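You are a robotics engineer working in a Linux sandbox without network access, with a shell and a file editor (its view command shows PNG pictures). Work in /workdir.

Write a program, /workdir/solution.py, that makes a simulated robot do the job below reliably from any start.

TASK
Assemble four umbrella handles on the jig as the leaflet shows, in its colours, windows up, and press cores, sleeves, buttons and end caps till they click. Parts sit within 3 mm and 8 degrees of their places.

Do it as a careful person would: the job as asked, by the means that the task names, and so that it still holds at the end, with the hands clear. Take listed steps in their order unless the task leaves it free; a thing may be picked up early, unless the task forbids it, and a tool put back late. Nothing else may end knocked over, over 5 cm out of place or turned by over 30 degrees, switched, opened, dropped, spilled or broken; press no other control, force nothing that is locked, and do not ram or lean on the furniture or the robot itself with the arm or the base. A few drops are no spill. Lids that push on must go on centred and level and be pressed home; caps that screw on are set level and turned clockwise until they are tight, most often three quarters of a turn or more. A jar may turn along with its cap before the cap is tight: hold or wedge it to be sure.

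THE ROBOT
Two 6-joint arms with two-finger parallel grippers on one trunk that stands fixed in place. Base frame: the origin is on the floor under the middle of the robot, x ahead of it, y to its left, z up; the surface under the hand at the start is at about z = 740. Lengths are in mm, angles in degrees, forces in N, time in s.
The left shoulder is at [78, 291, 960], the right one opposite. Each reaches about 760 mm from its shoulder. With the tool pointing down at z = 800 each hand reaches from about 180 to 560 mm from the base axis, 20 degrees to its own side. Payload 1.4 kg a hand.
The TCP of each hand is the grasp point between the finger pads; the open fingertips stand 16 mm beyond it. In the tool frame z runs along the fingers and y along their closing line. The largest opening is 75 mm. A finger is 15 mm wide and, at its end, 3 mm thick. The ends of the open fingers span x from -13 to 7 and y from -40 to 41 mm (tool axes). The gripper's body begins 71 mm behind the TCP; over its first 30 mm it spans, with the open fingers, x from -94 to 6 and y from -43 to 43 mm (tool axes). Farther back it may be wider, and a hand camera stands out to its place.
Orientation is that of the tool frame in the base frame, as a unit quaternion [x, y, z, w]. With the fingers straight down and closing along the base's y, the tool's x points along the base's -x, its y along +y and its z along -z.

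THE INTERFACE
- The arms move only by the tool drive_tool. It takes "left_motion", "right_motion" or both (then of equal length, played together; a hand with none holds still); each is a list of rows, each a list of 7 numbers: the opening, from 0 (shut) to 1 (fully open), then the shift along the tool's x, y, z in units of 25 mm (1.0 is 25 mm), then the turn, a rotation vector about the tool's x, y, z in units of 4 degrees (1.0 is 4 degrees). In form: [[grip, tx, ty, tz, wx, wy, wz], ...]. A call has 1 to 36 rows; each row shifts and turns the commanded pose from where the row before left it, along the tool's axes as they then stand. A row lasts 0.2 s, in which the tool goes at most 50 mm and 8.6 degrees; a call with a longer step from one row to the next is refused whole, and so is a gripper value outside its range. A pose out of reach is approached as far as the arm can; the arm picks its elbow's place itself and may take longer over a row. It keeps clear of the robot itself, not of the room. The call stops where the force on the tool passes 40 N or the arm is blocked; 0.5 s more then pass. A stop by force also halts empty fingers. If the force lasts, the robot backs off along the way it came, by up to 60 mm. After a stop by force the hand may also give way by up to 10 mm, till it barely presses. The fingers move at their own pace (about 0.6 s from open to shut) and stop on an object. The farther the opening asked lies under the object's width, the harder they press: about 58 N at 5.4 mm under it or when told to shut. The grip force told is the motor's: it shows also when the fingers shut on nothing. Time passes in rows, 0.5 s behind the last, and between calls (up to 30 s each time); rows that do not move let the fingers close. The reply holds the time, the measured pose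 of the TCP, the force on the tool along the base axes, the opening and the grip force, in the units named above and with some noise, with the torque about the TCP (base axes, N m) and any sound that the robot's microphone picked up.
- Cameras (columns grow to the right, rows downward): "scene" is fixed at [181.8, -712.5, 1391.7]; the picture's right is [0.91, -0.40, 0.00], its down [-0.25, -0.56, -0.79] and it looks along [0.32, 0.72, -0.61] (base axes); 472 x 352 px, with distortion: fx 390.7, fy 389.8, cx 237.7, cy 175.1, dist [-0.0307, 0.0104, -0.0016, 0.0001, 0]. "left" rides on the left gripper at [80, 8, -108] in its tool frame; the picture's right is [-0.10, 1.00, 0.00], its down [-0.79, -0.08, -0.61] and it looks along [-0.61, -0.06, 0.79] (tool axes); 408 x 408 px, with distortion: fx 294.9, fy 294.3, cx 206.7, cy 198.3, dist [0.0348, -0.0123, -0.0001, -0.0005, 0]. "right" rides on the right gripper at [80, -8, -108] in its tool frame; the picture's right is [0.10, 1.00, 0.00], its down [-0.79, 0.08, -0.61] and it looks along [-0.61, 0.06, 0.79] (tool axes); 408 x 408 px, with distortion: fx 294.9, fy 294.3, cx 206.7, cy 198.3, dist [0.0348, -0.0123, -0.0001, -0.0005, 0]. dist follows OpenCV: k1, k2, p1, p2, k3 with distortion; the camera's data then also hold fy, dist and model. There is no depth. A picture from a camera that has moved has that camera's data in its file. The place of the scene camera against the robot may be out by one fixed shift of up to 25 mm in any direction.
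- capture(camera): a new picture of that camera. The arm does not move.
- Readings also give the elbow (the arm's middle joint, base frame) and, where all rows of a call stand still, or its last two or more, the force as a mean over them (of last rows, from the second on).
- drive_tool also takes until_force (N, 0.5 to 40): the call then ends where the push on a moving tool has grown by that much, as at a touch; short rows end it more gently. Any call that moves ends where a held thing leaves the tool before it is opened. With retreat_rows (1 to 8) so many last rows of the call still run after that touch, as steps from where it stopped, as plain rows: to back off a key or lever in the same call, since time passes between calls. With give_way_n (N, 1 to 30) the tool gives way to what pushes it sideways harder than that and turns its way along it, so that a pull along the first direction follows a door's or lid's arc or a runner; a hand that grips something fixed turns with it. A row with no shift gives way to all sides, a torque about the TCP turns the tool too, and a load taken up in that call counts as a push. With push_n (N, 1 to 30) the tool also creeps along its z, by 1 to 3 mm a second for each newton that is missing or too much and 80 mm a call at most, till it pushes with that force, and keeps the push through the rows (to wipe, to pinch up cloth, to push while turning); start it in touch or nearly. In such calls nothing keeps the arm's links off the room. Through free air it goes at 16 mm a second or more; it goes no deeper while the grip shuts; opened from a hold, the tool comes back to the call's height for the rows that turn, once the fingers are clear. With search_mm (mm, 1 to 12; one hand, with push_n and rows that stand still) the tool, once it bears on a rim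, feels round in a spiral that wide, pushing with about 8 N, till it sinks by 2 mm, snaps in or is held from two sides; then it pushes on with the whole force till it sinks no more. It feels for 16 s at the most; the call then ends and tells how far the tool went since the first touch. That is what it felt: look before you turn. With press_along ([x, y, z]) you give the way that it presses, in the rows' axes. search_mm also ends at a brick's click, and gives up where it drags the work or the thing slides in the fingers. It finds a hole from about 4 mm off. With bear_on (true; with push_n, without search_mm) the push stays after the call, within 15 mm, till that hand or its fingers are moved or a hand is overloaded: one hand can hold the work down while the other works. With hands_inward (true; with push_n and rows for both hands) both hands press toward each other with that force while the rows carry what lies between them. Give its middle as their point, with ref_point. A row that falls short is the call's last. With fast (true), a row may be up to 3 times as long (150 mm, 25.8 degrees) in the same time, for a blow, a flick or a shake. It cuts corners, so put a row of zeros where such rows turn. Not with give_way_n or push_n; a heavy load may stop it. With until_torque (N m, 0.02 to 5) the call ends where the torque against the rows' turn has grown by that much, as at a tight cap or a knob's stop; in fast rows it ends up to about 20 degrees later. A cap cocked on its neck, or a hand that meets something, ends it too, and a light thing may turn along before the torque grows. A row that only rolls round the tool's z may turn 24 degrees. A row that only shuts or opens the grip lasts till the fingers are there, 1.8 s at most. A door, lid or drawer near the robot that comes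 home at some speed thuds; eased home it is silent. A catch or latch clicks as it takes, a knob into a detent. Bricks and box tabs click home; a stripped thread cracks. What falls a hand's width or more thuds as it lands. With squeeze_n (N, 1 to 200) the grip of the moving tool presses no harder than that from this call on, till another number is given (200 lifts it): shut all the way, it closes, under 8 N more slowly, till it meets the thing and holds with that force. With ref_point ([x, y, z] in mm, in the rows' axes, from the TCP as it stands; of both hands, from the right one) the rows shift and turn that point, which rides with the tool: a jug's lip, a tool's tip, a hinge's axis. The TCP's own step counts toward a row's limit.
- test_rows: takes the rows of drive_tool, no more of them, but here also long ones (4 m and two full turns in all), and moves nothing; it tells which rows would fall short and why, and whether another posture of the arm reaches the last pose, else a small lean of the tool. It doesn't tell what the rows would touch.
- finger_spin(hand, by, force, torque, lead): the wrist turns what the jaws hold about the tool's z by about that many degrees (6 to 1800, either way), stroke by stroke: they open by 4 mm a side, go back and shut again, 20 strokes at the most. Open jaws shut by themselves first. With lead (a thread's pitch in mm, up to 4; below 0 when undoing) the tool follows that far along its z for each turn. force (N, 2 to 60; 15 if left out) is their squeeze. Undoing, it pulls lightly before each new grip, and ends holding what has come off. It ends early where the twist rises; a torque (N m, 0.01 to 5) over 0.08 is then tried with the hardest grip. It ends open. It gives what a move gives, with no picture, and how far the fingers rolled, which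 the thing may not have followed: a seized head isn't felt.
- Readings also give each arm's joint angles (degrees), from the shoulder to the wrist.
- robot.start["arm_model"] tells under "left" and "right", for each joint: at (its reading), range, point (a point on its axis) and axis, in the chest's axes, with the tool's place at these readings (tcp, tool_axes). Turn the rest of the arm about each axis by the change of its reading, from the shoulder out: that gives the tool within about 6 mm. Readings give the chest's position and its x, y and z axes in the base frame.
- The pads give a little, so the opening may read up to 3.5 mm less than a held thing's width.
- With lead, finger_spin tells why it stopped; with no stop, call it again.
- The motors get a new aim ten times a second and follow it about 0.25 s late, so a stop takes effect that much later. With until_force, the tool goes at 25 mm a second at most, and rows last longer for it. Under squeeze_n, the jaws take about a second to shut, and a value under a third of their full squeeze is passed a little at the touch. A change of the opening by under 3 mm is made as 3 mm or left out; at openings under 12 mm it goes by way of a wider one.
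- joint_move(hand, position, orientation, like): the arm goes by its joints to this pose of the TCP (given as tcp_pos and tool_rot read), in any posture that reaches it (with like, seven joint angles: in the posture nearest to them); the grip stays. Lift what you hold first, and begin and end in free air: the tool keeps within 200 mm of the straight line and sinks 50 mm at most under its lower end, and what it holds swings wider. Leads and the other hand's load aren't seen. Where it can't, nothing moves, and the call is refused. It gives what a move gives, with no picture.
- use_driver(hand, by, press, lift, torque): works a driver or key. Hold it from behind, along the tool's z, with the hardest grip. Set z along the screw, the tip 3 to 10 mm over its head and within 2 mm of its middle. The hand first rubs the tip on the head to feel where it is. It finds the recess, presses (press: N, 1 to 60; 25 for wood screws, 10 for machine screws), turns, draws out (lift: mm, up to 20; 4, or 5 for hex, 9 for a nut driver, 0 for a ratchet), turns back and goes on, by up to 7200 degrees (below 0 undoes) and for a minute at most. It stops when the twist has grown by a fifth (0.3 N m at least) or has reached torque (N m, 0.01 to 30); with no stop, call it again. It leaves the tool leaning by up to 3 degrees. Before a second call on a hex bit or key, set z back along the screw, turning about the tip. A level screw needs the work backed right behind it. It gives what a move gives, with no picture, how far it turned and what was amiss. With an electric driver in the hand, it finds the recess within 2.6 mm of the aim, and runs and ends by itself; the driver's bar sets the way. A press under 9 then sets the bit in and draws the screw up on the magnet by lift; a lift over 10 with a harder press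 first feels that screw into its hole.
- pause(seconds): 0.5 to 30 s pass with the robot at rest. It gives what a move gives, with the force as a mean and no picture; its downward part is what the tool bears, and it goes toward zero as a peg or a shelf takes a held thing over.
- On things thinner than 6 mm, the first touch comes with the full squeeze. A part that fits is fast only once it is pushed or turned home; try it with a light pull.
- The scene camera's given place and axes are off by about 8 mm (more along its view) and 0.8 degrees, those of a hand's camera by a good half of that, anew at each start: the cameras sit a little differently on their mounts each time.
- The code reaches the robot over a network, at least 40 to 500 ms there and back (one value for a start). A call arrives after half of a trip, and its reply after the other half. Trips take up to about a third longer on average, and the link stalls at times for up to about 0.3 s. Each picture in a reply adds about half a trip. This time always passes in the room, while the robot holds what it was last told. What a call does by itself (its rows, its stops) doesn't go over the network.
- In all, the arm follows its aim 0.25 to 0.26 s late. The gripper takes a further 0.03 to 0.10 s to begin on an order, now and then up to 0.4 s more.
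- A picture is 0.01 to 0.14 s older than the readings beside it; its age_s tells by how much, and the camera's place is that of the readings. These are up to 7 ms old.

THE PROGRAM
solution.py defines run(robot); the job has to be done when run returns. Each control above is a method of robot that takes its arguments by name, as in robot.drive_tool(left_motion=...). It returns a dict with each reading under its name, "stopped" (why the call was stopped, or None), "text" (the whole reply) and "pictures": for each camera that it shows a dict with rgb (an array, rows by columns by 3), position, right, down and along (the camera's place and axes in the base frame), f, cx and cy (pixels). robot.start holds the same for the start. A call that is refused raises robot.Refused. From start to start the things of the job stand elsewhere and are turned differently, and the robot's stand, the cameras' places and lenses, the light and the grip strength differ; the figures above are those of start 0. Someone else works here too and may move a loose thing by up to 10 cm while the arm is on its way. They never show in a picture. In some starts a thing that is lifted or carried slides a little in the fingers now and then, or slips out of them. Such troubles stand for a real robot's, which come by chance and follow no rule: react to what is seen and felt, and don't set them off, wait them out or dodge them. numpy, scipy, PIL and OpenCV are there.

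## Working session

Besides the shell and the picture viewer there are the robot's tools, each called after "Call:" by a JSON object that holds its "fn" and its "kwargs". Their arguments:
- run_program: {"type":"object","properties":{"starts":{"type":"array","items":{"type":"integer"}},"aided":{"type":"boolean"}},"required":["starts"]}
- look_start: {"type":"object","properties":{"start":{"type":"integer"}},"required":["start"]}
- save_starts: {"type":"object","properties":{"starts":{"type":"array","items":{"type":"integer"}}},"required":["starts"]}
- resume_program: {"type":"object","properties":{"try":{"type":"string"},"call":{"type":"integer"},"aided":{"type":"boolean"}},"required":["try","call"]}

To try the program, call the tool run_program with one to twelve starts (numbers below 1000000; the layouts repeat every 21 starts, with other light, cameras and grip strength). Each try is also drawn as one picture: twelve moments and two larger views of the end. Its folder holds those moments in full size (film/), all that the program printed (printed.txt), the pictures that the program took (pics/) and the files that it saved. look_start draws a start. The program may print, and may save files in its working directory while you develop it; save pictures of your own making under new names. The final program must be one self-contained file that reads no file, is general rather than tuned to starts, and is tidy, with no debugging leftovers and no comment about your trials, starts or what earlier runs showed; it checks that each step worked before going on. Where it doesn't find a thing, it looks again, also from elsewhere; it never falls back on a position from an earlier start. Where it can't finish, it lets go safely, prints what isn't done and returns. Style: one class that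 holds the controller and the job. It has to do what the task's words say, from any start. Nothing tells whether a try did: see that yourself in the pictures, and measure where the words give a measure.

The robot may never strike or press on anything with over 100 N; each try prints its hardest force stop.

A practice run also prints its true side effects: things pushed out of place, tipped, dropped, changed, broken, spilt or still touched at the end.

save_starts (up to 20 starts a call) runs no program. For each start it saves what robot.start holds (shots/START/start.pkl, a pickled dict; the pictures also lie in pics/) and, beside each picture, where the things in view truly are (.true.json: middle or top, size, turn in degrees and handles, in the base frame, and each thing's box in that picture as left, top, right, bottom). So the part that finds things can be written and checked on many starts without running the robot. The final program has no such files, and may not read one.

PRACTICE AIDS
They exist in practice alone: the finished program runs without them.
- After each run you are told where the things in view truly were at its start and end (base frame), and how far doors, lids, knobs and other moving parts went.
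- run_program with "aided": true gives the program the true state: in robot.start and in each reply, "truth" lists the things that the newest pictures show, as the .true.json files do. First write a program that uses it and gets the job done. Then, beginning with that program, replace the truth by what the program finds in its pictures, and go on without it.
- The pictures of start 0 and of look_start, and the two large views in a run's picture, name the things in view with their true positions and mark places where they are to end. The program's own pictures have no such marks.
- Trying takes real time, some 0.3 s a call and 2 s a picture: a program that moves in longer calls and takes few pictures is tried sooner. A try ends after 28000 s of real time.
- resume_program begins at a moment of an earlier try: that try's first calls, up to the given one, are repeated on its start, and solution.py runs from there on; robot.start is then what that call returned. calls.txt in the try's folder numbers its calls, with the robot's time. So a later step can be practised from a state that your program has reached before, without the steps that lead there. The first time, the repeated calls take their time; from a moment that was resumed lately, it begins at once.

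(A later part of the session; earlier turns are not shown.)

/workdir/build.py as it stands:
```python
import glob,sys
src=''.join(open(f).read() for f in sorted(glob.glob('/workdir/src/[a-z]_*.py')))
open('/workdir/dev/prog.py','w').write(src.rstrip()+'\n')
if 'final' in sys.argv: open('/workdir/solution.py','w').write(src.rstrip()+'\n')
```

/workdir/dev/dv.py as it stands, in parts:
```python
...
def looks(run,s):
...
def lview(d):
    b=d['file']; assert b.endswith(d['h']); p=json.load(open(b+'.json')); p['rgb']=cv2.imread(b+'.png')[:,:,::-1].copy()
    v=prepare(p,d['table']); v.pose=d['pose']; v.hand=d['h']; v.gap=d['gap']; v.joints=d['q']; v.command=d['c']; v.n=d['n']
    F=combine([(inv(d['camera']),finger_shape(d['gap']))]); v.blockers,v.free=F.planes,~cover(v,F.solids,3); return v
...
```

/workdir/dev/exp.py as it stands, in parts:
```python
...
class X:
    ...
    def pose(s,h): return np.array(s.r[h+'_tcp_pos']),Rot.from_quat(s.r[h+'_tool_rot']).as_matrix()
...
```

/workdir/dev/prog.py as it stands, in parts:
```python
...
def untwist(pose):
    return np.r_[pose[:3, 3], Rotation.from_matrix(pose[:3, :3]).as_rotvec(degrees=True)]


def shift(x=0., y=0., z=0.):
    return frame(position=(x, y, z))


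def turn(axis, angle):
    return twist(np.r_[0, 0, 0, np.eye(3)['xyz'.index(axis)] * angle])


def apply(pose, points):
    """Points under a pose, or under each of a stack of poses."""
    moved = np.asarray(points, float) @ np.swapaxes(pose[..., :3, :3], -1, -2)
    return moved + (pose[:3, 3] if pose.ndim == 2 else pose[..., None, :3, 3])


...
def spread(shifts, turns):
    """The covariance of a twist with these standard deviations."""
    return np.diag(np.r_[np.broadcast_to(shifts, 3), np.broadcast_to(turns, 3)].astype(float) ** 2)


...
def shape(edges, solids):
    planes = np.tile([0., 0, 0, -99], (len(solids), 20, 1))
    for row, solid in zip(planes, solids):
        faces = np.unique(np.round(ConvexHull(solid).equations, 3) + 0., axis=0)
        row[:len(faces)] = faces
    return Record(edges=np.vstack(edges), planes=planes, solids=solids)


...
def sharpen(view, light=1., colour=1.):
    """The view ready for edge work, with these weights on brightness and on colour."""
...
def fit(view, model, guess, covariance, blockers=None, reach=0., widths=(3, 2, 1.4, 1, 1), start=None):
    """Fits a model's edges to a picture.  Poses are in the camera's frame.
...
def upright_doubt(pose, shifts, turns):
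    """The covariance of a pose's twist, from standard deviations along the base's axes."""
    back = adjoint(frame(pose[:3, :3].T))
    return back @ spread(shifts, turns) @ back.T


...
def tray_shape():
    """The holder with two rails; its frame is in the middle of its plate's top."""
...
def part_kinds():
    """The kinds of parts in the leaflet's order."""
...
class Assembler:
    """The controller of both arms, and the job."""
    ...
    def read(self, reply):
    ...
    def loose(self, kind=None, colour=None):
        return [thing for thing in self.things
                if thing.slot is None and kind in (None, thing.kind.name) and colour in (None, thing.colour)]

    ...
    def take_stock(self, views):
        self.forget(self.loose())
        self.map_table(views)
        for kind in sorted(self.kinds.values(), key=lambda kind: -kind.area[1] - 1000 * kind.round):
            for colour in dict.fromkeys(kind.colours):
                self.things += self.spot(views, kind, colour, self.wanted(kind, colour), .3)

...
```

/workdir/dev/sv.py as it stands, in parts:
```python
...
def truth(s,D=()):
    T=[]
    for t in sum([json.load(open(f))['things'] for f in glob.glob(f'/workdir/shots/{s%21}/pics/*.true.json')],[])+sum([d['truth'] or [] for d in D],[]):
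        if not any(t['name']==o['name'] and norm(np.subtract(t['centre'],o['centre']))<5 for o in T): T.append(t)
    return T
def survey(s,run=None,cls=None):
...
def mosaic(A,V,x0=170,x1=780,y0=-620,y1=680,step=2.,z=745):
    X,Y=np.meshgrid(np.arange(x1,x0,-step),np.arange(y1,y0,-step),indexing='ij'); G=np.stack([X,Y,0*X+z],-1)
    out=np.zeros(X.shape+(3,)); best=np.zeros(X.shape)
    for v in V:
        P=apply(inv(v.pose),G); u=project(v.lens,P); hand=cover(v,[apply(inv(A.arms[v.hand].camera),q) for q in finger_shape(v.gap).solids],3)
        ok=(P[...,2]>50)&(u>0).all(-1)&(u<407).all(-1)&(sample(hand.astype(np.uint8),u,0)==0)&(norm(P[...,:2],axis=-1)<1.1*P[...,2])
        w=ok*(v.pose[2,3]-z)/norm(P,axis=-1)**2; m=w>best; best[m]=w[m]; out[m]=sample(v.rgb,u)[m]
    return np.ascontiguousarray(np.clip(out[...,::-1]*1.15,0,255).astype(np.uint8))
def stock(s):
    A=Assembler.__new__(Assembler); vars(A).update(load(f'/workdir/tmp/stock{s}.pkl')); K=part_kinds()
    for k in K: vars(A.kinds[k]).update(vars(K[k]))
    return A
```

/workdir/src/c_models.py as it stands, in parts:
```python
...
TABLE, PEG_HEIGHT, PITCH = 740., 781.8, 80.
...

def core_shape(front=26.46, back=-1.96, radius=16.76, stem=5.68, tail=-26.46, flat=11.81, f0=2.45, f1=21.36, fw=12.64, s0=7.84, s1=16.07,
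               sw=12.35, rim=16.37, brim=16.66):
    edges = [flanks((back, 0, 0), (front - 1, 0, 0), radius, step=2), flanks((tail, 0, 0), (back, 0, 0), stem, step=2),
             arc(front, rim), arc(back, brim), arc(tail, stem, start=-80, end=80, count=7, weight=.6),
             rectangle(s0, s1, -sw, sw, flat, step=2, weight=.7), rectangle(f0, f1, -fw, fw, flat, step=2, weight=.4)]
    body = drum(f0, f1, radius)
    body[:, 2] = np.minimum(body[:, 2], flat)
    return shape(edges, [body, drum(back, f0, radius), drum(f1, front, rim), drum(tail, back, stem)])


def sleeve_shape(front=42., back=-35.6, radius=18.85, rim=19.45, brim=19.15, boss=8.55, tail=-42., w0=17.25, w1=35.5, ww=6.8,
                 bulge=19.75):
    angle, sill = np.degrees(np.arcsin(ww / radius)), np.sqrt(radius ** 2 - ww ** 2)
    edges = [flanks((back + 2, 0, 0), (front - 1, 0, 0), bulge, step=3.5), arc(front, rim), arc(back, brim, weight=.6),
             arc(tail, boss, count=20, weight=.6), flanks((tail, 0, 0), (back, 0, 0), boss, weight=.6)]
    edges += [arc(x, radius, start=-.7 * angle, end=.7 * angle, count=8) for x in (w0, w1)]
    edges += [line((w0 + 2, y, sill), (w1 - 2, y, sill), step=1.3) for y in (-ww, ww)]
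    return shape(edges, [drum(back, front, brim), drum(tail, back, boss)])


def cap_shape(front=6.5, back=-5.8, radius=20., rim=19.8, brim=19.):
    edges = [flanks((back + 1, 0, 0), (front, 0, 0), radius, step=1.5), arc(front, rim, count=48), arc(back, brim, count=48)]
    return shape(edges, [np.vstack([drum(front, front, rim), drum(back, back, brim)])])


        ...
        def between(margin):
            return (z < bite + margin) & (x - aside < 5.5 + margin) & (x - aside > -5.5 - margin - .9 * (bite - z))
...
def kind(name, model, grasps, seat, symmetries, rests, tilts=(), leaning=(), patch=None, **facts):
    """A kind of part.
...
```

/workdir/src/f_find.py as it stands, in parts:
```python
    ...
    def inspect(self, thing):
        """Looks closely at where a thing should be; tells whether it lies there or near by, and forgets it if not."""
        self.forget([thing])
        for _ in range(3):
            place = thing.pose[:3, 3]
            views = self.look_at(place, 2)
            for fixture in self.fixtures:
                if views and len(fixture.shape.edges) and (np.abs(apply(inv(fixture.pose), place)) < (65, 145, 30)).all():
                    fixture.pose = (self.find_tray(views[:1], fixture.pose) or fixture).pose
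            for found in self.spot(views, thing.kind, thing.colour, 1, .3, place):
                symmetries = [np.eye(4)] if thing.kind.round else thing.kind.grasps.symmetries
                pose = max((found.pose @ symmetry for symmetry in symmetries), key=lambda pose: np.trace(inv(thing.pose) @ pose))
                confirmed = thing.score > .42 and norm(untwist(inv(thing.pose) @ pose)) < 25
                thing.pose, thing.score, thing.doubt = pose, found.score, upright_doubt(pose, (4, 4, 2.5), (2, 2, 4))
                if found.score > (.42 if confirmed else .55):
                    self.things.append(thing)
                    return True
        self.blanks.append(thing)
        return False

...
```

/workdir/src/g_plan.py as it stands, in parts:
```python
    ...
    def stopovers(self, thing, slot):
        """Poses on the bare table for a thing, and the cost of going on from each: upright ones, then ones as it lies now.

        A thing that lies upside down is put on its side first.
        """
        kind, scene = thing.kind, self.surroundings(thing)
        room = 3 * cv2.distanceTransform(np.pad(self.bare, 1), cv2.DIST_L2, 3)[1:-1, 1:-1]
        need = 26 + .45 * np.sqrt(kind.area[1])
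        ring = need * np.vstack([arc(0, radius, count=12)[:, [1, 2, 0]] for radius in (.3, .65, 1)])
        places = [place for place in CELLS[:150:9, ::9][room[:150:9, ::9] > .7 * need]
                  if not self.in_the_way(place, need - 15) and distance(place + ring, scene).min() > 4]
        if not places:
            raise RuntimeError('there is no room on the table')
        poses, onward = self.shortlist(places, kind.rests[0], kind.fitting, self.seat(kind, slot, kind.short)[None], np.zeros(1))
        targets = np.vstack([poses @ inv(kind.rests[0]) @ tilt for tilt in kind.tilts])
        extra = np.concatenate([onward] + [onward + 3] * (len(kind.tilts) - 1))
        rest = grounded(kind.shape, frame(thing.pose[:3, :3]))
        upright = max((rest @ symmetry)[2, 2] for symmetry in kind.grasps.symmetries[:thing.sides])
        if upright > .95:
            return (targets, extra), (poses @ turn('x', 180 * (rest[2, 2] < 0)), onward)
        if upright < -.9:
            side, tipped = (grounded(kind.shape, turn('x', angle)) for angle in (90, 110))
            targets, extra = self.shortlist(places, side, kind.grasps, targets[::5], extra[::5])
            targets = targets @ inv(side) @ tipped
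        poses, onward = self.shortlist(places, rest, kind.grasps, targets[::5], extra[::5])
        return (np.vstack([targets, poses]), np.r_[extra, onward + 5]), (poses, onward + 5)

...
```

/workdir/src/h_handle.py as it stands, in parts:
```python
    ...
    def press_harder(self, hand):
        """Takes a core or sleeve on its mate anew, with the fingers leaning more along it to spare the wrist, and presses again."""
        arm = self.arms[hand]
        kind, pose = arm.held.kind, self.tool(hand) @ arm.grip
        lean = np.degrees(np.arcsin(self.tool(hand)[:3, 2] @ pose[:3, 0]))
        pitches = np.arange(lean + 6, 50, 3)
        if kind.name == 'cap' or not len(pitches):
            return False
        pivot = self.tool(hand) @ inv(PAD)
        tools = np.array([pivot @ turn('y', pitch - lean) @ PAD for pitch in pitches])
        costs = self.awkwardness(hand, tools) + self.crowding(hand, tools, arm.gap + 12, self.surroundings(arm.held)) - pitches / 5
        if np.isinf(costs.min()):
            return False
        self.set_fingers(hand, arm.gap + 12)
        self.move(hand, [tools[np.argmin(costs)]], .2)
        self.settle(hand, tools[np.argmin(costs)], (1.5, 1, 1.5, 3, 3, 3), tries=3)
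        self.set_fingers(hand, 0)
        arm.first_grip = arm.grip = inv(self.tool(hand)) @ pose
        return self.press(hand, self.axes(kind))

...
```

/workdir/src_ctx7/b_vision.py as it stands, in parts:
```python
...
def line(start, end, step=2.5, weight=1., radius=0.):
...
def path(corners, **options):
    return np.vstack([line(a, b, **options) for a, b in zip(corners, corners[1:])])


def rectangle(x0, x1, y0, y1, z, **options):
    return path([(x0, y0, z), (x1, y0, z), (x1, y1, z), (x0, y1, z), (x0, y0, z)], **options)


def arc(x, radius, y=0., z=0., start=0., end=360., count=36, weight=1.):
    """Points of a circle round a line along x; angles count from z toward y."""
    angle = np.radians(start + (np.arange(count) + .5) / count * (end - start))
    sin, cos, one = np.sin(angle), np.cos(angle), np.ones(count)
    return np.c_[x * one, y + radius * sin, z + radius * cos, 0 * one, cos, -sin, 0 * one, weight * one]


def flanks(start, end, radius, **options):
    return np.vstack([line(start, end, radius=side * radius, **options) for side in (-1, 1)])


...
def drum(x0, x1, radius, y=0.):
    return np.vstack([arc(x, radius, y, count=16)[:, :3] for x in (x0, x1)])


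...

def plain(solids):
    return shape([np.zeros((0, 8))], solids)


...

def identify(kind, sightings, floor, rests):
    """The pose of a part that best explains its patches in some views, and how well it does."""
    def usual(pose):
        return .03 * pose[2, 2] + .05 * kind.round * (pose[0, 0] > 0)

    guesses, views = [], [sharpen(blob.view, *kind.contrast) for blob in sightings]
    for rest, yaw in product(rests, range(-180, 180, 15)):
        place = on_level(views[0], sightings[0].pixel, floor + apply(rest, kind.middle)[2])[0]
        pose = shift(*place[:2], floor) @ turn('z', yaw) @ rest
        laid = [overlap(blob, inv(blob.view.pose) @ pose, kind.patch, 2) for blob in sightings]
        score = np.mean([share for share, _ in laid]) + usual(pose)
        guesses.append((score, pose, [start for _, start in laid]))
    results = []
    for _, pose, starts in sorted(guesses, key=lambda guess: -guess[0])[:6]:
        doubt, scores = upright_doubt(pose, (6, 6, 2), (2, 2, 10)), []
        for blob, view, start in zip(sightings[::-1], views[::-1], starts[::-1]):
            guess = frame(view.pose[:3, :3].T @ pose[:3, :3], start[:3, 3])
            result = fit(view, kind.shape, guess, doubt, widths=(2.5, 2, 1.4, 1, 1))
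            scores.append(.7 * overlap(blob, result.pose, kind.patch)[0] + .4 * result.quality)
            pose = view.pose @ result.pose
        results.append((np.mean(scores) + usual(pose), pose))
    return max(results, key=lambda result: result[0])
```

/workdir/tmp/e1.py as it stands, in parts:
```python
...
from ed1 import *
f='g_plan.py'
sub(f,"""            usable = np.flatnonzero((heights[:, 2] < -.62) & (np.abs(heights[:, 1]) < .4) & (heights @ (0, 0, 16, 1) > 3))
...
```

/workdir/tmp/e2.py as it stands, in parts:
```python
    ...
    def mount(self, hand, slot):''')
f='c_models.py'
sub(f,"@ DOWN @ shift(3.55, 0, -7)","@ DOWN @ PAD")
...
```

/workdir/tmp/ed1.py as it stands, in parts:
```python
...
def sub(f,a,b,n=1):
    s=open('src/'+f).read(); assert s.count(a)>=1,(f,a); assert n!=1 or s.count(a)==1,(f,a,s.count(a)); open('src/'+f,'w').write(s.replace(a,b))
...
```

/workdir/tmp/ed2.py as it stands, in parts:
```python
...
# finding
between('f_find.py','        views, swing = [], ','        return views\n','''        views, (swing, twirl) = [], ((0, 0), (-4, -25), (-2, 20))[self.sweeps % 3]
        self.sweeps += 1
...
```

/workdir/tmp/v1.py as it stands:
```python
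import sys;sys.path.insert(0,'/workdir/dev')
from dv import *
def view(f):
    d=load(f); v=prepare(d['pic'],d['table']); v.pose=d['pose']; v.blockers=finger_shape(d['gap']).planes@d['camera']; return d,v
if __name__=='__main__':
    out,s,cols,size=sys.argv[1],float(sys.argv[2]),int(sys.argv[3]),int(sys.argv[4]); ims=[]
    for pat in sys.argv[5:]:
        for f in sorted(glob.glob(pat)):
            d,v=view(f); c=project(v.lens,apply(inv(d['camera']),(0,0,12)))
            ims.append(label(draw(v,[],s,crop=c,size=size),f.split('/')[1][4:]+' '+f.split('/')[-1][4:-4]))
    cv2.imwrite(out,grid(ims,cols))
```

```bash
cd /workdir && sed -i "s/turn('y', pitch - lean) @ PAD/turn('y', lean - pitch) @ PAD/" src/h_handle.py && python build.py && sed -n 60,80p dev/dv.py && cat > tmp/r1.py <<'E'
from v1 import *
import re
K=part_kinds()
def marks(k):
    e=k.shape.edges; m=(e[:,2]>11)&(e[:,6]==0)&(e[:,0]>2)&(e[:,0]<(22 if k.name=='core' else 36))
    return Record(edges=e[m],planes=k.shape.planes,solids=k.shape.solids)
for s in (0,11,14,3,13,5,9,4):
    L=looks('024',s); byn={d['n']:d for d in L if d['tag']=='look'}
    for m in re.finditer(r'inspect\[(\d+)\+(\d+)\] (\w+) (core|sleeve) .*-> \((\S+) (\S+) (\S+)\) yaw (\S+)',open(f'runs/024_start{s}/out.txt').read()):
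        k=K[m[4]]; P=shift(*map(float,m.group(5,6,7)))@turn('z',float(m[8])); M=marks(k)
        for n in range(int(m[1]),int(m[1])+int(m[2])+1):
            if n in byn and n>int(m[1]):
                v=sharpen(lview(byn[n])); r=fit(v,k.shape,inv(v.pose)@P,upright_doubt(P,(6,6,3),(2,2,4)),reach=12)
                out=[]
                for roll in range(-80,81,10):
                    f=fit(v,M,r.pose@turn('x',roll),spread(.4,[5,.3,.3]),widths=(2,1.4,1,1))
                    out.append('%3.0f'%(f.support*(1-.25/max(f.quality,.01))))
                print(s,m[3][:4],m[4][:4],'Q%.2f'%r.quality,' '.join(out))
E
python tmp/r1.py
```

```text
def lview(d):
    b=d['file']; assert b.endswith(d['h']); p=json.load(open(b+'.json')); p['rgb']=cv2.imread(b+'.png')[:,:,::-1].copy()
    v=prepare(p,d['table']); v.pose=d['pose']; v.hand=d['h']; v.gap=d['gap']; v.joints=d['q']; v.command=d['c']; v.n=d['n']
    F=combine([(inv(d['camera']),finger_shape(d['gap']))]); v.blockers,v.free=F.planes,~cover(v,F.solids,3); return v
def state(run,s,n):
    A=Assembler.__new__(Assembler); vars(A).update(load(f'/workdir/runs/{run}_start{s}/state_{n:04d}.pkl')); K=part_kinds()
    for k in K: vars(A.kinds[k]).update(vars(K[k]))
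    return A
0 blac core Q0.74  -3  -3  -2  -1  -0   1  -1  18  18  11   8   2   1   0  -2  -1   3
0 blac core Q0.69   3  -7  -2  -1  -1  -2   3  16  16  17   0   2   2   1  -0  -1  -1
0 blac slee Q0.53   7   9   8   5   4   0   1  12  12  12  -5  -8  -3  -3  -5  -4  -2
0 blac slee Q0.54  -2  -5  -6  -3  -3  -8  -5  17  17  17  -3   3   5   5   2   2   2
11 blac core Q0.68   3  -6  -4  -4  -3  -1   2  14  15  14   1   1  -0  -1  -2  -3   5
11 blac core Q0.69  -4  -2  -0  -1  -2   2  10  15  19  19  12   8   4  -3  -1   4   4
11 teal slee Q0.73   2   2   2   0   0  -7  -2  23  23  23  -3  -9   4   3   2   5   7
11 teal slee Q0.77  -0   7   8   5   5   6   2  23  22  20  -4  -9   1   1  -8  -8   1
11 teal slee Q0.80   2  -5  -4   3   3  -2  -4  24  24  24  -2  12  11  11   7   9   8
11 teal slee Q0.78  -0   8   8   4   4   3   1  22  22  21  -4   1   1   1  -9  -7  -2
14 blac core Q0.71   4  -7  -5  -1  -0  -2   7  17  18  18   0   0   0  -1  -1  -1  -2
14 blac core Q0.63  -5  -4  -4  -2  -2  -3  13  18  18  18   8   1  -1  -5  -0   1   4
14 blac slee Q0.60   1  -2  -8  -0  -0  -8  -3  18  18  18   1  -0  10   6   9   7   7
14 blac slee Q0.46  -0   7   8   9   8   8   9   8  11   1  -1  -0   4   1  -0  -1   7
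3 blac core Q0.64  -4  -3  -2  -2  -1  -1  -2  12  13  11   6  -0  -0  -2  -7  -3  -2
3 blac core Q0.65   5   4  -0   5  10  11  12  14  14  12   4   4   4   4   3   1  -1
3 blue slee Q0.76   7   7   0   2   2  -7  -1   0  23  23  -3  -7   1   1   4   7   7
3 blue slee Q0.87   7   8   8   4  12   2  -2  26  26  26  -2  -5   4  -5  -1  -6   1
13 blac core Q0.71   4  -4  -4  -3  -2  -1   3  18  19  18   1   1  -0  -1  -2  -3   5
13 blac core Q0.70   3  -2  -2  -2  -3  -1   2  18  18  18   3   3   1   0  -1  -2  -1
13 blac core Q0.73   0   0   1   1  -2   4   6   8  14  14   7   6  -3  -0   0   4   4
13 blac core Q0.75   3  -5  -2  -1  -1   0   3  15  15  15   2   2  -0  -1  -2  -4   6
13 blue slee Q0.74   4   4  -3   2   2  -8  -5  -2  22  22  -6  -9   6   5   6   3   7
13 blue slee Q0.81   8   9   7  11  11  -4  -2   4  26   3   4  -5   3  -3  -1  -5   3
5 blac core Q0.63   3  -1  -2  -2  -2  -3   6  13  13  13  -1  -1  -1  -2  -2  -3  -3
5 blac core Q0.57  -4  -5  -3  -3  -4   4   7  15  16  16   7   3  -8  -5  -2   3   4
5 blue slee Q0.74   0  -4  -2  -0  -0  -8  -4   1  23  24  -5  11  10   9   4   7   9
5 blue slee Q0.83   7   7   8   4   4  11   3  26  26  26  -1  -7   2   2  -6  -7  -3
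9 blac core Q0.64  -4  -4  -4  -3  -1  -1  -2  16  15  15   3  -1  -3  -4  -5  -2   2
9 blac core Q0.65   4  -1  -1  10  10  11  12  12  13  13   2  -0   2   1  -0  -1  -1
9 blue slee Q0.74   3   5  -2   7   8   8  -3  23  23  23  -3  -7   1   1   4   6   4
9 blue slee Q0.84   7   7   8   4   4   1   4  26  26  26  -2  -8   2  -6  -4  -5  -6
4 blac core Q0.70   4  -0  -6  -1  -1   1   2  16  17  17  -2  -1  -1  -1  -1  -1  -2
4 blac core Q0.65  -1  -7  -1   0   0  -2   3  10  14  14   0   2   2   1   0   1   0
4 blac slee Q0.63  -3  -3  -9  -2  -2  -9  -3  20  20  20   2  10  11   7   7   7   8
4 blac slee Q0.65   7   8  10   4   4   3   3  15  15  16  -4  -8  -2  -2  -8  -1  -1
```

```bash
cd /workdir && cat > tmp/e3.py <<'E'
import sys; sys.path.insert(0,'tmp')
from ed1 import *
f='c_models.py'
between(f,"def core_shape(","def cap_shape(",'''def core_shape(front=26.46, back=-1.96, radius=16.76, stem=5.68, tail=-26.46, flat=11.81, f0=2.45, f1=21.36, fw=12.64, s0=7.84, s1=16.07,
               sw=12.35, rim=16.37, brim=16.66):
    edges = [flanks((back, 0, 0), (front - 1, 0, 0), radius, step=2), flanks((tail, 0, 0), (back, 0, 0), stem, step=2),
             arc(front, rim), arc(back, brim), arc(tail, stem, start=-80, end=80, count=7, weight=.6)]
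    slot = [rectangle(s0, s1, -sw, sw, flat, step=2, weight=.7), rectangle(f0, f1, -fw, fw, flat, step=2, weight=.4)]
    body = drum(f0, f1, radius)
    body[:, 2] = np.minimum(body[:, 2], flat)
    return marked(edges, slot, [body, drum(back, f0, radius), drum(f1, front, rim), drum(tail, back, stem)])


def sleeve_shape(front=42., back=-35.6, radius=18.85, rim=19.45, brim=19.15, boss=8.55, tail=-42., w0=17.25, w1=35.5, ww=6.8,
                 bulge=19.75):
    angle, sill = np.degrees(np.arcsin(ww / radius)), np.sqrt(radius ** 2 - ww ** 2)
    edges = [flanks((back + 2, 0, 0), (front - 1, 0, 0), bulge, step=3.5), arc(front, rim), arc(back, brim, weight=.6),
             arc(tail, boss, count=20, weight=.6), flanks((tail, 0, 0), (back, 0, 0), boss, weight=.6)]
    window = [arc(x, radius, start=-.7 * angle, end=.7 * angle, count=8) for x in (w0, w1)]
    window += [line((w0 + 2, y, sill), (w1 - 2, y, sill), step=1.3) for y in (-ww, ww)]
    return marked(edges, window, [drum(back, front, brim), drum(tail, back, boss)])


''')
sub('b_vision.py',"""def plain(solids):""",'''def marked(edges, mark, solids):
    """A round shape with a mark that shows how it is rolled."""
    return Record(**vars(shape(edges + mark, solids)), mark=shape(mark, solids))


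def plain(solids):''')
sub('b_vision.py',"""def identify(kind,""",'''def find_roll(model, pose, views):
    """The pose of a round part rolled to where its mark is seen, or else with the mark underneath."""
    rolls, scores = np.arange(-90, 91, 6), 0
    for view in map(sharpen, views):
        body = fit(view, model, inv(view.pose) @ pose, upright_doubt(pose, (6, 6, 3), (.1, 2, 4)), reach=12).pose
        fits = [fit(view, model.mark, body @ turn('x', roll), spread(.4, [2, .3, .3]), widths=(2, 1.4, 1, 1)) for roll in rolls]
        scores += np.array([result.support * (1 - .25 / max(result.quality, .01)) for result in fits]) + 3 * (np.abs(rolls) < 15)
    return pose @ turn('x', rolls[np.argmax(scores)] if scores.max() > 10 * len(views) else 170)


def identify(kind,''')
f='f_find.py'
sub(f,"""                confirmed = thing.score > .42 and norm(untwist(inv(thing.pose) @ pose)) < 25
""","""                confirmed = thing.score > .42 and norm(untwist(inv(thing.pose) @ pose)) < 25
                if thing.kind.name in ('core', 'sleeve') and pose[2, 3] < TABLE + thing.kind.rests[0][2, 3] + 5:
                    pose = find_roll(thing.kind.shape, pose, views)
""")
f='g_plan.py'
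sub(f,"""        if upright > .95:
""","""        if kind.round and upright < .8:
            roll = np.degrees(np.arctan2(rest[2, 1], rest[2, 2]))
            return (poses @ turn('x', roll - 38 * np.sign(roll)), onward), None
        if kind.round or upright > .95:
""")
sub(f,"A thing that lies upside down is put on its side first.","A round part that has rolled is turned back by steps, and a button that lies upside down is put on its side first.")
E
python tmp/e3.py && python build.py && cat tmp/p2.py dev/sv.py
```

```text
from v1 import *
from sv import *
for s,k,p in [(7,'core',(274,-145)),(10,'catch',(550,-3)),(15,'button',(505,212)),(4,'button',(506,-65))]:
    A=stock(s); th=min(A.loose(k),key=lambda t:norm(t.pose[:2,3]-p)); K=th.kind; sc=A.surroundings(th)
    print(s,k,untwist(inv(A.jig)@th.pose).round(1),untwist(th.pose).round(1))
    t0=time.time(); G=K.grasps if K.round else grasp_set(rough_grasps(K.shape,th.pose),[np.eye(4)]); print('  grasps',len(G.costs),'%.1fs'%(time.time()-t0))
    for h in HANDS:
        P=th.pose@G.poses; c=A.awkwardness(h,P); u=np.flatnonzero(np.isfinite(c))
        if not len(u): continue
        pts=hand_points(G.widths[u]+8)@np.swapaxes(P[u,:3,:3],1,2)+P[u,None,:3,3]
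        g=distance(pts+np.multiply.outer((0,11,24),A.way_up(h,P[u])[:,None]),sc)-np.minimum(.05*(16-SKIN[:,2]),5); w=g.min((0,2))
        for i in np.argsort(-w)[:3]:
            lv,pt=np.unravel_index(g[:,i].argmin(),g[:,i].shape); print('  ',h,len(u),'worst %.1f'%w[i],'level',lv,SKIN[pt].round(),'jig',apply(inv(A.jig),pts[i,pt]).round(),'rot',untwist(P[u[i]]@DOWN)[3:].round(),'cost %.1f+%.1f'%(G.costs[u[i]],c[u[i]]))
import sys;sys.path.insert(0,'/workdir/dev')
from dv import *
import json
SETS={0:'020',1:'020',3:'020',5:'020',8:'020',10:'020',11:'020',13:'020',14:'020',2:'021',4:'021',6:'021',16:'021',18:'021',7:'011',9:'011',12:'011',15:'011',17:'011',19:'011'}
class Fake:
    def __init__(s,start): s.start=start
    def capture(s,camera): return dict(pictures={camera:s.d['pic']})
def truth(s,D=()):
    T=[]
    for t in sum([json.load(open(f))['things'] for f in glob.glob(f'/workdir/shots/{s%21}/pics/*.true.json')],[])+sum([d['truth'] or [] for d in D],[]):
        if not any(t['name']==o['name'] and norm(np.subtract(t['centre'],o['centre']))<5 for o in T): T.append(t)
    return T
def survey(s,run=None,cls=None):
    run=run or SETS[s]; R=f'/workdir/runs/{run}_start{s}/'
    D=[dict(load(f),f=f) for f in sorted(glob.glob(R+'cap*')) if 'survey' in f or 'jig' in f]
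    A=(cls or Assembler)(Fake(load(R+'start.pkl')))
    if run=='011':
        e,dd,cams=load('/workdir/dev/est011.pkl')[s]
        for h in HANDS: A.arms[h].table=cams[h]
    else:
        st=load(R+'state_setup.pkl'); e,dd=st['errors'],st['doubt']
        for h in HANDS: A.arms[h].camera=st['arms'][h].camera; A.arms[h].table=st['arms'][h].table
    A.errors,A.doubt=e,dd; V=[]
    for d in D:
        A.robot.d=d; a=A.arms[d['h']]; a.command=d['c']; a.gap=d['gap']; v=A.look(d['h']); v.f=d['f']; V.append(v)
    if run=='011':
        for h in HANDS: A.calibrate_camera(h,[v for v in V if v.hand==h][:6]); A.balance_colours(h,[v for v in V if v.hand==h])
    return A,V,truth(s,D)
def mosaic(A,V,x0=170,x1=780,y0=-620,y1=680,step=2.,z=745):
    X,Y=np.meshgrid(np.arange(x1,x0,-step),np.arange(y1,y0,-step),indexing='ij'); G=np.stack([X,Y,0*X+z],-1)
    out=np.zeros(X.shape+(3,)); best=np.zeros(X.shape)
    for v in V:
        P=apply(inv(v.pose),G); u=project(v.lens,P); hand=cover(v,[apply(inv(A.arms[v.hand].camera),q) for q in finger_shape(v.gap).solids],3)
        ok=(P[...,2]>50)&(u>0).all(-1)&(u<407).all(-1)&(sample(hand.astype(np.uint8),u,0)==0)&(norm(P[...,:2],axis=-1)<1.1*P[...,2])
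        w=ok*(v.pose[2,3]-z)/norm(P,axis=-1)**2; m=w>best; best[m]=w[m]; out[m]=sample(v.rgb,u)[m]
    return np.ascontiguousarray(np.clip(out[...,::-1]*1.15,0,255).astype(np.uint8))
def stock(s):
    A=Assembler.__new__(Assembler); vars(A).update(load(f'/workdir/tmp/stock{s}.pkl')); K=part_kinds()
    for k in K: vars(A.kinds[k]).update(vars(K[k]))
    return A
```

```bash
cd /workdir && cat tmp/p1.py; ls tmp/stock*.pkl | wc -l
```

```text
from v1 import *
from sv import *
def tilt(P): return np.degrees(np.arccos(abs(P[2,2])))
def desc(p): return '-' if p is None else '%s%.1f'%(p.hand[0],p.cost)
for s in map(int,sys.argv[1:]):
    A=stock(s); t0=time.time(); out=[]
    def stage(th,slot,direct=None):
        p,tg,ex=A.plan_stopover(th,slot)
        if direct and (p is None or direct.cost<p.cost+4): return ''
        rough=p and np.abs(p.grasp[:3,1]).max()<.999 and not th.kind.round
        out.append('<%s%s%s:%s%s>'%(th.colour[:3],th.kind.name[0].upper(),'@%d,%d,t%d'%(*th.pose[:2,3],tilt(th.pose)) if not p or p.cost>8 else '',desc(p),'R' if rough else ''))
        if p:
            T=tg[np.argmin(A.awkwardness(p.hand,tg@p.grasp)+ex)]
            th.pose=shift(*T[:2,3],TABLE)@turn('z',np.degrees(np.arctan2(T[1,0],T[0,0])))@th.kind.rests[0] if tilt(T)<30 else T
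        return 'ok' if p else ''
    for th in A.loose('catch')+A.loose('button'):
        if A.in_the_way(th.pose[:3,3]): stage(th,np.argmin(np.abs(PEGS-apply(inv(A.jig),th.pose[:3,3])[1])) if th.kind.name=='catch' else BUTTONS.index(th.colour))
    for kind in A.kinds.values():
        out.append('|')
        for slot in range(4):
            tg=A.seat(kind,slot,kind.short)[None]; L=A.loose(kind.name,kind.colours[slot])
            if not L: out.append('NONE'); continue
            P=[A.plan(th,kind.fitting,tg) for th in L]; k=np.argmin([p.cost if p else 50+norm((th.pose-tg[0])[:3,3]) for p,th in zip(P,L)]); th,p=L[k],P[k]
            for _ in range(3):
                if not(p and p.cost<4) and stage(th,slot,p): p=A.plan(th,kind.fitting,tg)
                else: break
            if not p or p.cost>3: out.append(desc(p).replace('-','FAIL'))
            th.slot=slot; A.work=combine([(np.eye(4),A.work),(shift(y=PEGS[slot])@shift(*kind.seat),kind.shape)])
    print(s,' '.join(out),'%.0fs'%(time.time()-t0),flush=True)
20
```

```bash
cd /workdir && python - <<'E'
s=open('tmp/p1.py').read()
s=s.replace("A=stock(s); t0","A=stock(s); A.wall=A.jig[1,3]+590; A.bare=np.pad(A.bare,((0,0),(0,CELLS.shape[1]-A.bare.shape[1]))); A.failures=[]\n    for t in A.things: t.sides=None\n    for a in A.arms.values(): a.anchor=a.joints\n    t0")
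open('tmp/p1.py','w').write(s)
E
(timeout 560 python tmp/p1.py 7 0 1 2 3 4 5 6 8 9 > tmp/o1.txt 2>&1 &); timeout 560 python tmp/p1.py 17 11 12 13 14 16 18 19 10 15 > tmp/o2.txt 2>&1; sleep 2; cat tmp/o1.txt tmp/o2.txt
```

```text
7 <beiC:l0.0> | <blaC@274,-145,t2:-> FAIL <blaC@281,-206,t1:-> FAIL <blaC@290,-269,t2:-> FAIL NONE | | | <whiB:r4.4> | 10s
0 <beiC:l0.5> <beiC:r1.3> <yelB:l2.5> | | | | <redB:r7.2R> l3.9 | 15s
1 <beiC:l0.0> <beiC:l0.0> <redB:r1.5> <blaB:l2.7> | | | | <whiB:r0.0> | 7s
2 | | | | <redB:l3.4> <whiB:r0.0> | 7s
3 <beiC:l0.0> <redB:l1.8> <whiB:r0.2> | r3.4 | | | <blaB:r2.8> | 7s
4 <blaB@510,-65,t0:l10.2R> | <blaC:r1.5> | | | r6.9 <whiB:r0.2> <yelB@458,-265,t0:r8.2> | 68s
5 | | | <bluS:l0.0> | <redB@477,-398,t0:r8.1> <blaB:r0.4> | 6s
6 <beiC:l0.0> | | <beiC:r0.0> | l3.5 | <redB:r2.7> l5.0 <blaB:l0.6> | 6s
8 <beiC:l0.0> <beiC:l0.2> | r3.0 | | | r3.1 | 5s
9 | r4.3 | <beiC:r0.0> <beiC:r5.0> <beiC:r3.0> | | <redB:r0.0> <whiB:r4.8> <blaB:r0.4> | 14s
17 <blaB:l0.0> <yelB:r2.6> | <blaC:r0.9> | <beiC:r0.0> | | <redB:r0.2> | 6s
11 <yelB:r1.5> | <blaC:r1.5> | | | <redB:r0.1> <whiB:r3.3> | 8s
12 <blaB:l2.8> | | | | | 5s
13 <beiC:l0.0> <beiC:l1.9> <yelB:l1.0> | <blaC:r0.8> | | | <redB:r0.0> | 8s
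14 <beiC:l0.9> | | r3.3 | | <redB:r6.3> <whiB:r0.0> | 8s
16 <beiC:l0.0> <redB:r0.6> <whiB:l0.0> | | <beiC:r0.0> <beiC:r0.0> | | r3.1 | 7s
18 <beiC:l3.6> <yelB:r3.8> | | | | <redB:r0.0> | 5s
19 <beiC:l0.0> <blaB:l0.0> | r3.6 | <beiC:r5.2> <beiC:r3.2> | | <whiB:r0.0> | 9s
10 <beiC@554,-7,t0:r20.1R> | l3.5 r3.1 | <beiC:l0.0> | | <redB:r0.0> r4.5 <yelB@307,-233,t0:r9.1R> | 74s
15 <whiB:l3.4> <blaB@509,211,t0:l20.0R> | | r3.2 <beiC:r0.0> <beiC:r0.1> | | <redB:r0.0> | 30s
```

```bash
cd /workdir && cat > tmp/p5.py <<'E'
from v1 import *
from sv import *
A=stock(7)
for f in A.fixtures: print(len(f.shape.edges),untwist(f.pose).round(),f.shape.solids[0].round().tolist() if not len(f.shape.edges) else '')
for t in A.loose('core'): print(untwist(t.pose).round(1),t.score)
for t in truth(7):
    if 'holder' in t['name'] or 'core' in t['name']: print(t['name'],t['centre'],t.get('size'),t.get('yaw'))
A,V,T=survey(7)
old=Assembler.find_tray
def ft(views,guess):
    model, doubt = tray_shape(), spread([4, 4, 2], [.5, .5, 2])
    near = sorted(views, key=lambda view: np.abs(apply(inv(view.pose), guess[:3, 3]) - (0, -40, 200)) @ (1, 1, .5))[:2]
    print('tray?',untwist(guess).round(),[round(fit(sharpen(view), model, inv(view.pose) @ guess @ turn('z', flip), doubt, reach=12, widths=(4, 3, 2, 1.4, 1)).quality,2) for view in near for flip in (0, 180)])
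    return old(views,guess)
Assembler.find_tray=staticmethod(ft)
A.take_stock(V)
for f in A.fixtures: print(len(f.shape.edges),untwist(f.pose).round(),f.shape.solids[0].round().tolist() if not len(f.shape.edges) else '')
for t in A.loose('core'): print(untwist(t.pose).round(1),t.score)
cv2.imwrite('tmp/o.png',mosaic(A,V,step=1.2))
E
python tmp/p5.py; for r in runs/02[24]*; do grep -m1 STOCK $r/out.txt | cut -c1-200; done
```

```text
0 [0. 0. 0. 0. 0. 0.] [[230.0, -107.0, 740.0], [263.0, -107.0, 740.0], [263.0, -56.0, 740.0], [230.0, -56.0, 740.0], [230.0, -107.0, 750.0], [263.0, -107.0, 750.0], [263.0, -56.0, 750.0], [230.0, -56.0, 750.0]]
378 [ 283. -220.  750.   -0.    0. -173.] 
378 [ 467. -158.  750.   -0.   -1.  -30.] 
0 [0. 0. 0. 0. 0. 0.] [[396.0, 519.0, 740.0], [514.0, 305.0, 740.0], [570.0, 336.0, 740.0], [453.0, 550.0, 740.0], [396.0, 519.0, 750.0], [514.0, 305.0, 750.0], [570.0, 336.0, 750.0], [453.0, 550.0, 750.0]]
0 [0. 0. 0. 0. 0. 0.] [[722.0, 649.0, 740.0], [668.0, 649.0, 740.0], [668.0, 622.0, 740.0], [677.0, 475.0, 740.0], [683.0, 469.0, 740.0], [704.0, 469.0, 740.0], [722.0, 472.0, 740.0], [722.0, 649.0, 750.0], [668.0, 649.0, 750.0], [668.0, 622.0, 750.0], [677.0, 475.0, 750.0], [683.0, 469.0, 750.0], [704.0, 469.0, 750.0], [722.0, 472.0, 750.0]]
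0 [0. 0. 0. 0. 0. 0.] [[623.0, 13.0, 740.0], [722.0, 13.0, 740.0], [722.0, 442.0, 740.0], [623.0, 442.0, 740.0], [723.0, 13.0, 1020.0], [822.0, 13.0, 1020.0], [822.0, 442.0, 1020.0], [723.0, 442.0, 1020.0]]
[ 282.  -206.1  764.4   -0.9    1.7    7.6] 0.8922648099822313
[ 274.7 -145.7  765.    -0.1    2.1    7.5] 0.8854589883052848
[ 290.9 -269.9  763.5    2.4    0.9    7.1] 0.8537918717564148
sprung core [270.0, -94.0, 767.0] [34.0, 34.0, 54.0] -173.0
sprung core [277.0, -155.0, 767.0] [34.0, 34.0, 54.0] -173.0
sprung core [284.0, -217.0, 767.0] [34.0, 34.0, 54.0] -173.0
sprung core [291.0, -278.0, 767.0] [34.0, 34.0, 54.0] -173.0
tray? [ 286. -221.  750.    0.    0.    6.] [np.float64(0.22), np.float64(0.25), np.float64(0.43), np.float64(0.6)]
tray? [ 468. -157.  750.    0.    0.  149.] [np.float64(0.4), np.float64(0.79), np.float64(0.35), np.float64(0.62)]
0 [0. 0. 0. 0. 0. 0.] [[230.0, -107.0, 740.0], [263.0, -107.0, 740.0], [263.0, -56.0, 740.0], [230.0, -56.0, 740.0], [230.0, -107.0, 750.0], [263.0, -107.0, 750.0], [263.0, -56.0, 750.0], [230.0, -56.0, 750.0]]
378 [ 283. -220.  750.   -0.    0. -173.] 
378 [ 467. -158.  750.   -0.   -1.  -30.] 
0 [0. 0. 0. 0. 0. 0.] [[396.0, 519.0, 740.0], [514.0, 305.0, 740.0], [570.0, 336.0, 740.0], [453.0, 550.0, 740.0], [396.0, 519.0, 750.0], [514.0, 305.0, 750.0], [570.0, 336.0, 750.0], [453.0, 550.0, 750.0]]
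0 [0. 0. 0. 0. 0. 0.] [[665.0, 469.0, 740.0], [722.0, 469.0, 740.0], [722.0, 706.0, 740.0], [665.0, 706.0, 740.0], [665.0, 469.0, 750.0], [722.0, 469.0, 750.0], [722.0, 706.0, 750.0], [665.0, 706.0, 750.0]]
0 [0. 0. 0. 0. 0. 0.] [[689.0, 739.0, 740.0], [548.0, 739.0, 740.0], [548.0, 727.0, 740.0], [608.0, 727.0, 740.0], [644.0, 730.0, 740.0], [689.0, 736.0, 740.0], [789.0, 739.0, 1020.0], [648.0, 739.0, 1020.0], [648.0, 727.0, 1020.0], [708.0, 727.0, 1020.0], [744.0, 730.0, 1020.0], [789.0, 736.0, 1020.0]]
0 [0. 0. 0. 0. 0. 0.] [[623.0, 13.0, 740.0], [722.0, 13.0, 740.0], [722.0, 442.0, 740.0], [623.0, 442.0, 740.0], [723.0, 13.0, 1020.0], [822.0, 13.0, 1020.0], [822.0, 442.0, 1020.0], [723.0, 442.0, 1020.0]]
[ 290.9 -269.9  763.6    2.1    1.6    7. ] 0.9605714295484238
[ 282.  -206.1  764.3   -0.8    1.7    7.6] 0.899797583941895
[ 274.7 -145.7  765.    -0.1    2.1    7.5] 0.8955670804155352
STOCK call 76 fixtures [[350.0, -237.0, 745.0], 'tray (475 -261 752) yaw -1 tilt 0', [586.0, 294.0, 745.0], [739.0, 130.0, 880.0]]
STOCK call 74 fixtures [[296.0, -264.0, 745.0], 'tray (413 -236 747) yaw -1 tilt 0', [468.0, 367.0, 745.0], [696.0, 520.0, 745.0], [702.0, 31.0, 880.0]]
STOCK call 79 fixtures [[360.0, -250.0, 745.0], 'tray (469 -259 750) yaw -3 tilt 0', [513.0, 406.0, 745.0], [726.0, 49.0, 880.0]]
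STOCK call 78 fixtures [[348.0, -193.0, 745.0], 'tray (500 -193 748) yaw -5 tilt 0', [557.0, 415.0, 745.0], [738.0, 228.0, 880.0]]
STOCK call 78 fixtures [[284.0, 174.0, 745.0], [292.0, -307.0, 745.0], [299.0, -220.0, 745.0], [309.0, -141.0, 745.0], 'tray (422 -292 751) yaw 2 tilt 1', [528.0, 266.0, 745.0], [696.0, 480.0, 745.0],
STOCK call 75 fixtures [[336.0, 235.0, 745.0], [344.0, -290.0, 745.0], 'tray (462 -298 754) yaw -4 tilt 1', [464.0, 312.0, 745.0], [708.0, 615.0, 880.0], [715.0, -38.0, 880.0]]
STOCK call 76 fixtures [[349.0, -236.0, 745.0], 'tray (476 -259 753) yaw -1 tilt 0', [586.0, 294.0, 745.0], [711.0, 696.0, 880.0], [740.0, 132.0, 880.0]]
STOCK call 79 fixtures [[403.0, -224.0, 745.0], 'tray (519 -243 747) yaw -1 tilt 0', [522.0, 408.0, 745.0], [730.0, 710.0, 880.0]]
STOCK call 78 fixtures [[297.0, -270.0, 745.0], 'tray (412 -242 750) yaw -1 tilt 1', [470.0, 362.0, 745.0], [696.0, 518.0, 745.0], [676.0, 700.0, 880.0], [722.0, 25.0, 880.0]]
STOCK call 79 fixtures [[359.0, -248.0, 745.0], 'tray (468 -259 749) yaw -2 tilt 1', [512.0, 411.0, 745.0], [711.0, 688.0, 880.0], [726.0, 52.0, 880.0]]
STOCK call 75 fixtures [[336.0, -229.0, 745.0], 'tray (466 -251 751) yaw -1 tilt 1', [572.0, 296.0, 745.0], [711.0, 574.0, 745.0], [702.0, 696.0, 880.0], [732.0, 133.0, 880.0]]
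STOCK call 74 fixtures [[298.0, -198.0, 745.0], [286.0, 170.0, 745.0], 'tray (418 -289 748) yaw 1 tilt 0', [524.0, 268.0, 745.0], [698.0, 486.0, 745.0], [660.0, 677.0, 880.0], [715.0, 60.0, 880.0]]
STOCK call 75 fixtures [[401.0, -228.0, 745.0], [508.0, 407.0, 745.0], 'tray (514 -242 744) yaw 1 tilt 0', [709.0, 702.0, 880.0]]
STOCK call 78 fixtures [[304.0, -251.0, 745.0], 'tray (452 -332 750) yaw 0 tilt 1', [510.0, 308.0, 745.0], [695.0, 654.0, 880.0], [716.0, -5.0, 880.0]]
STOCK call 75 fixtures [[308.0, 236.0, 745.0], [344.0, -294.0, 745.0], [365.0, 225.0, 745.0], 'tray (463 -302 751) yaw -4 tilt 1', [468.0, 310.0, 745.0], [714.0, -41.0, 880.0], [712.0, 666.0, 880.0]]
STOCK call 78 fixtures [[252.0, -142.0, 745.0], [257.0, -244.0, 745.0], [260.0, -322.0, 745.0], 'tray (397 -237 748) yaw 0 tilt 1', [459.0, 383.0, 745.0], [695.0, 496.0, 745.0], [682.0, 688.0, 880.0],
```

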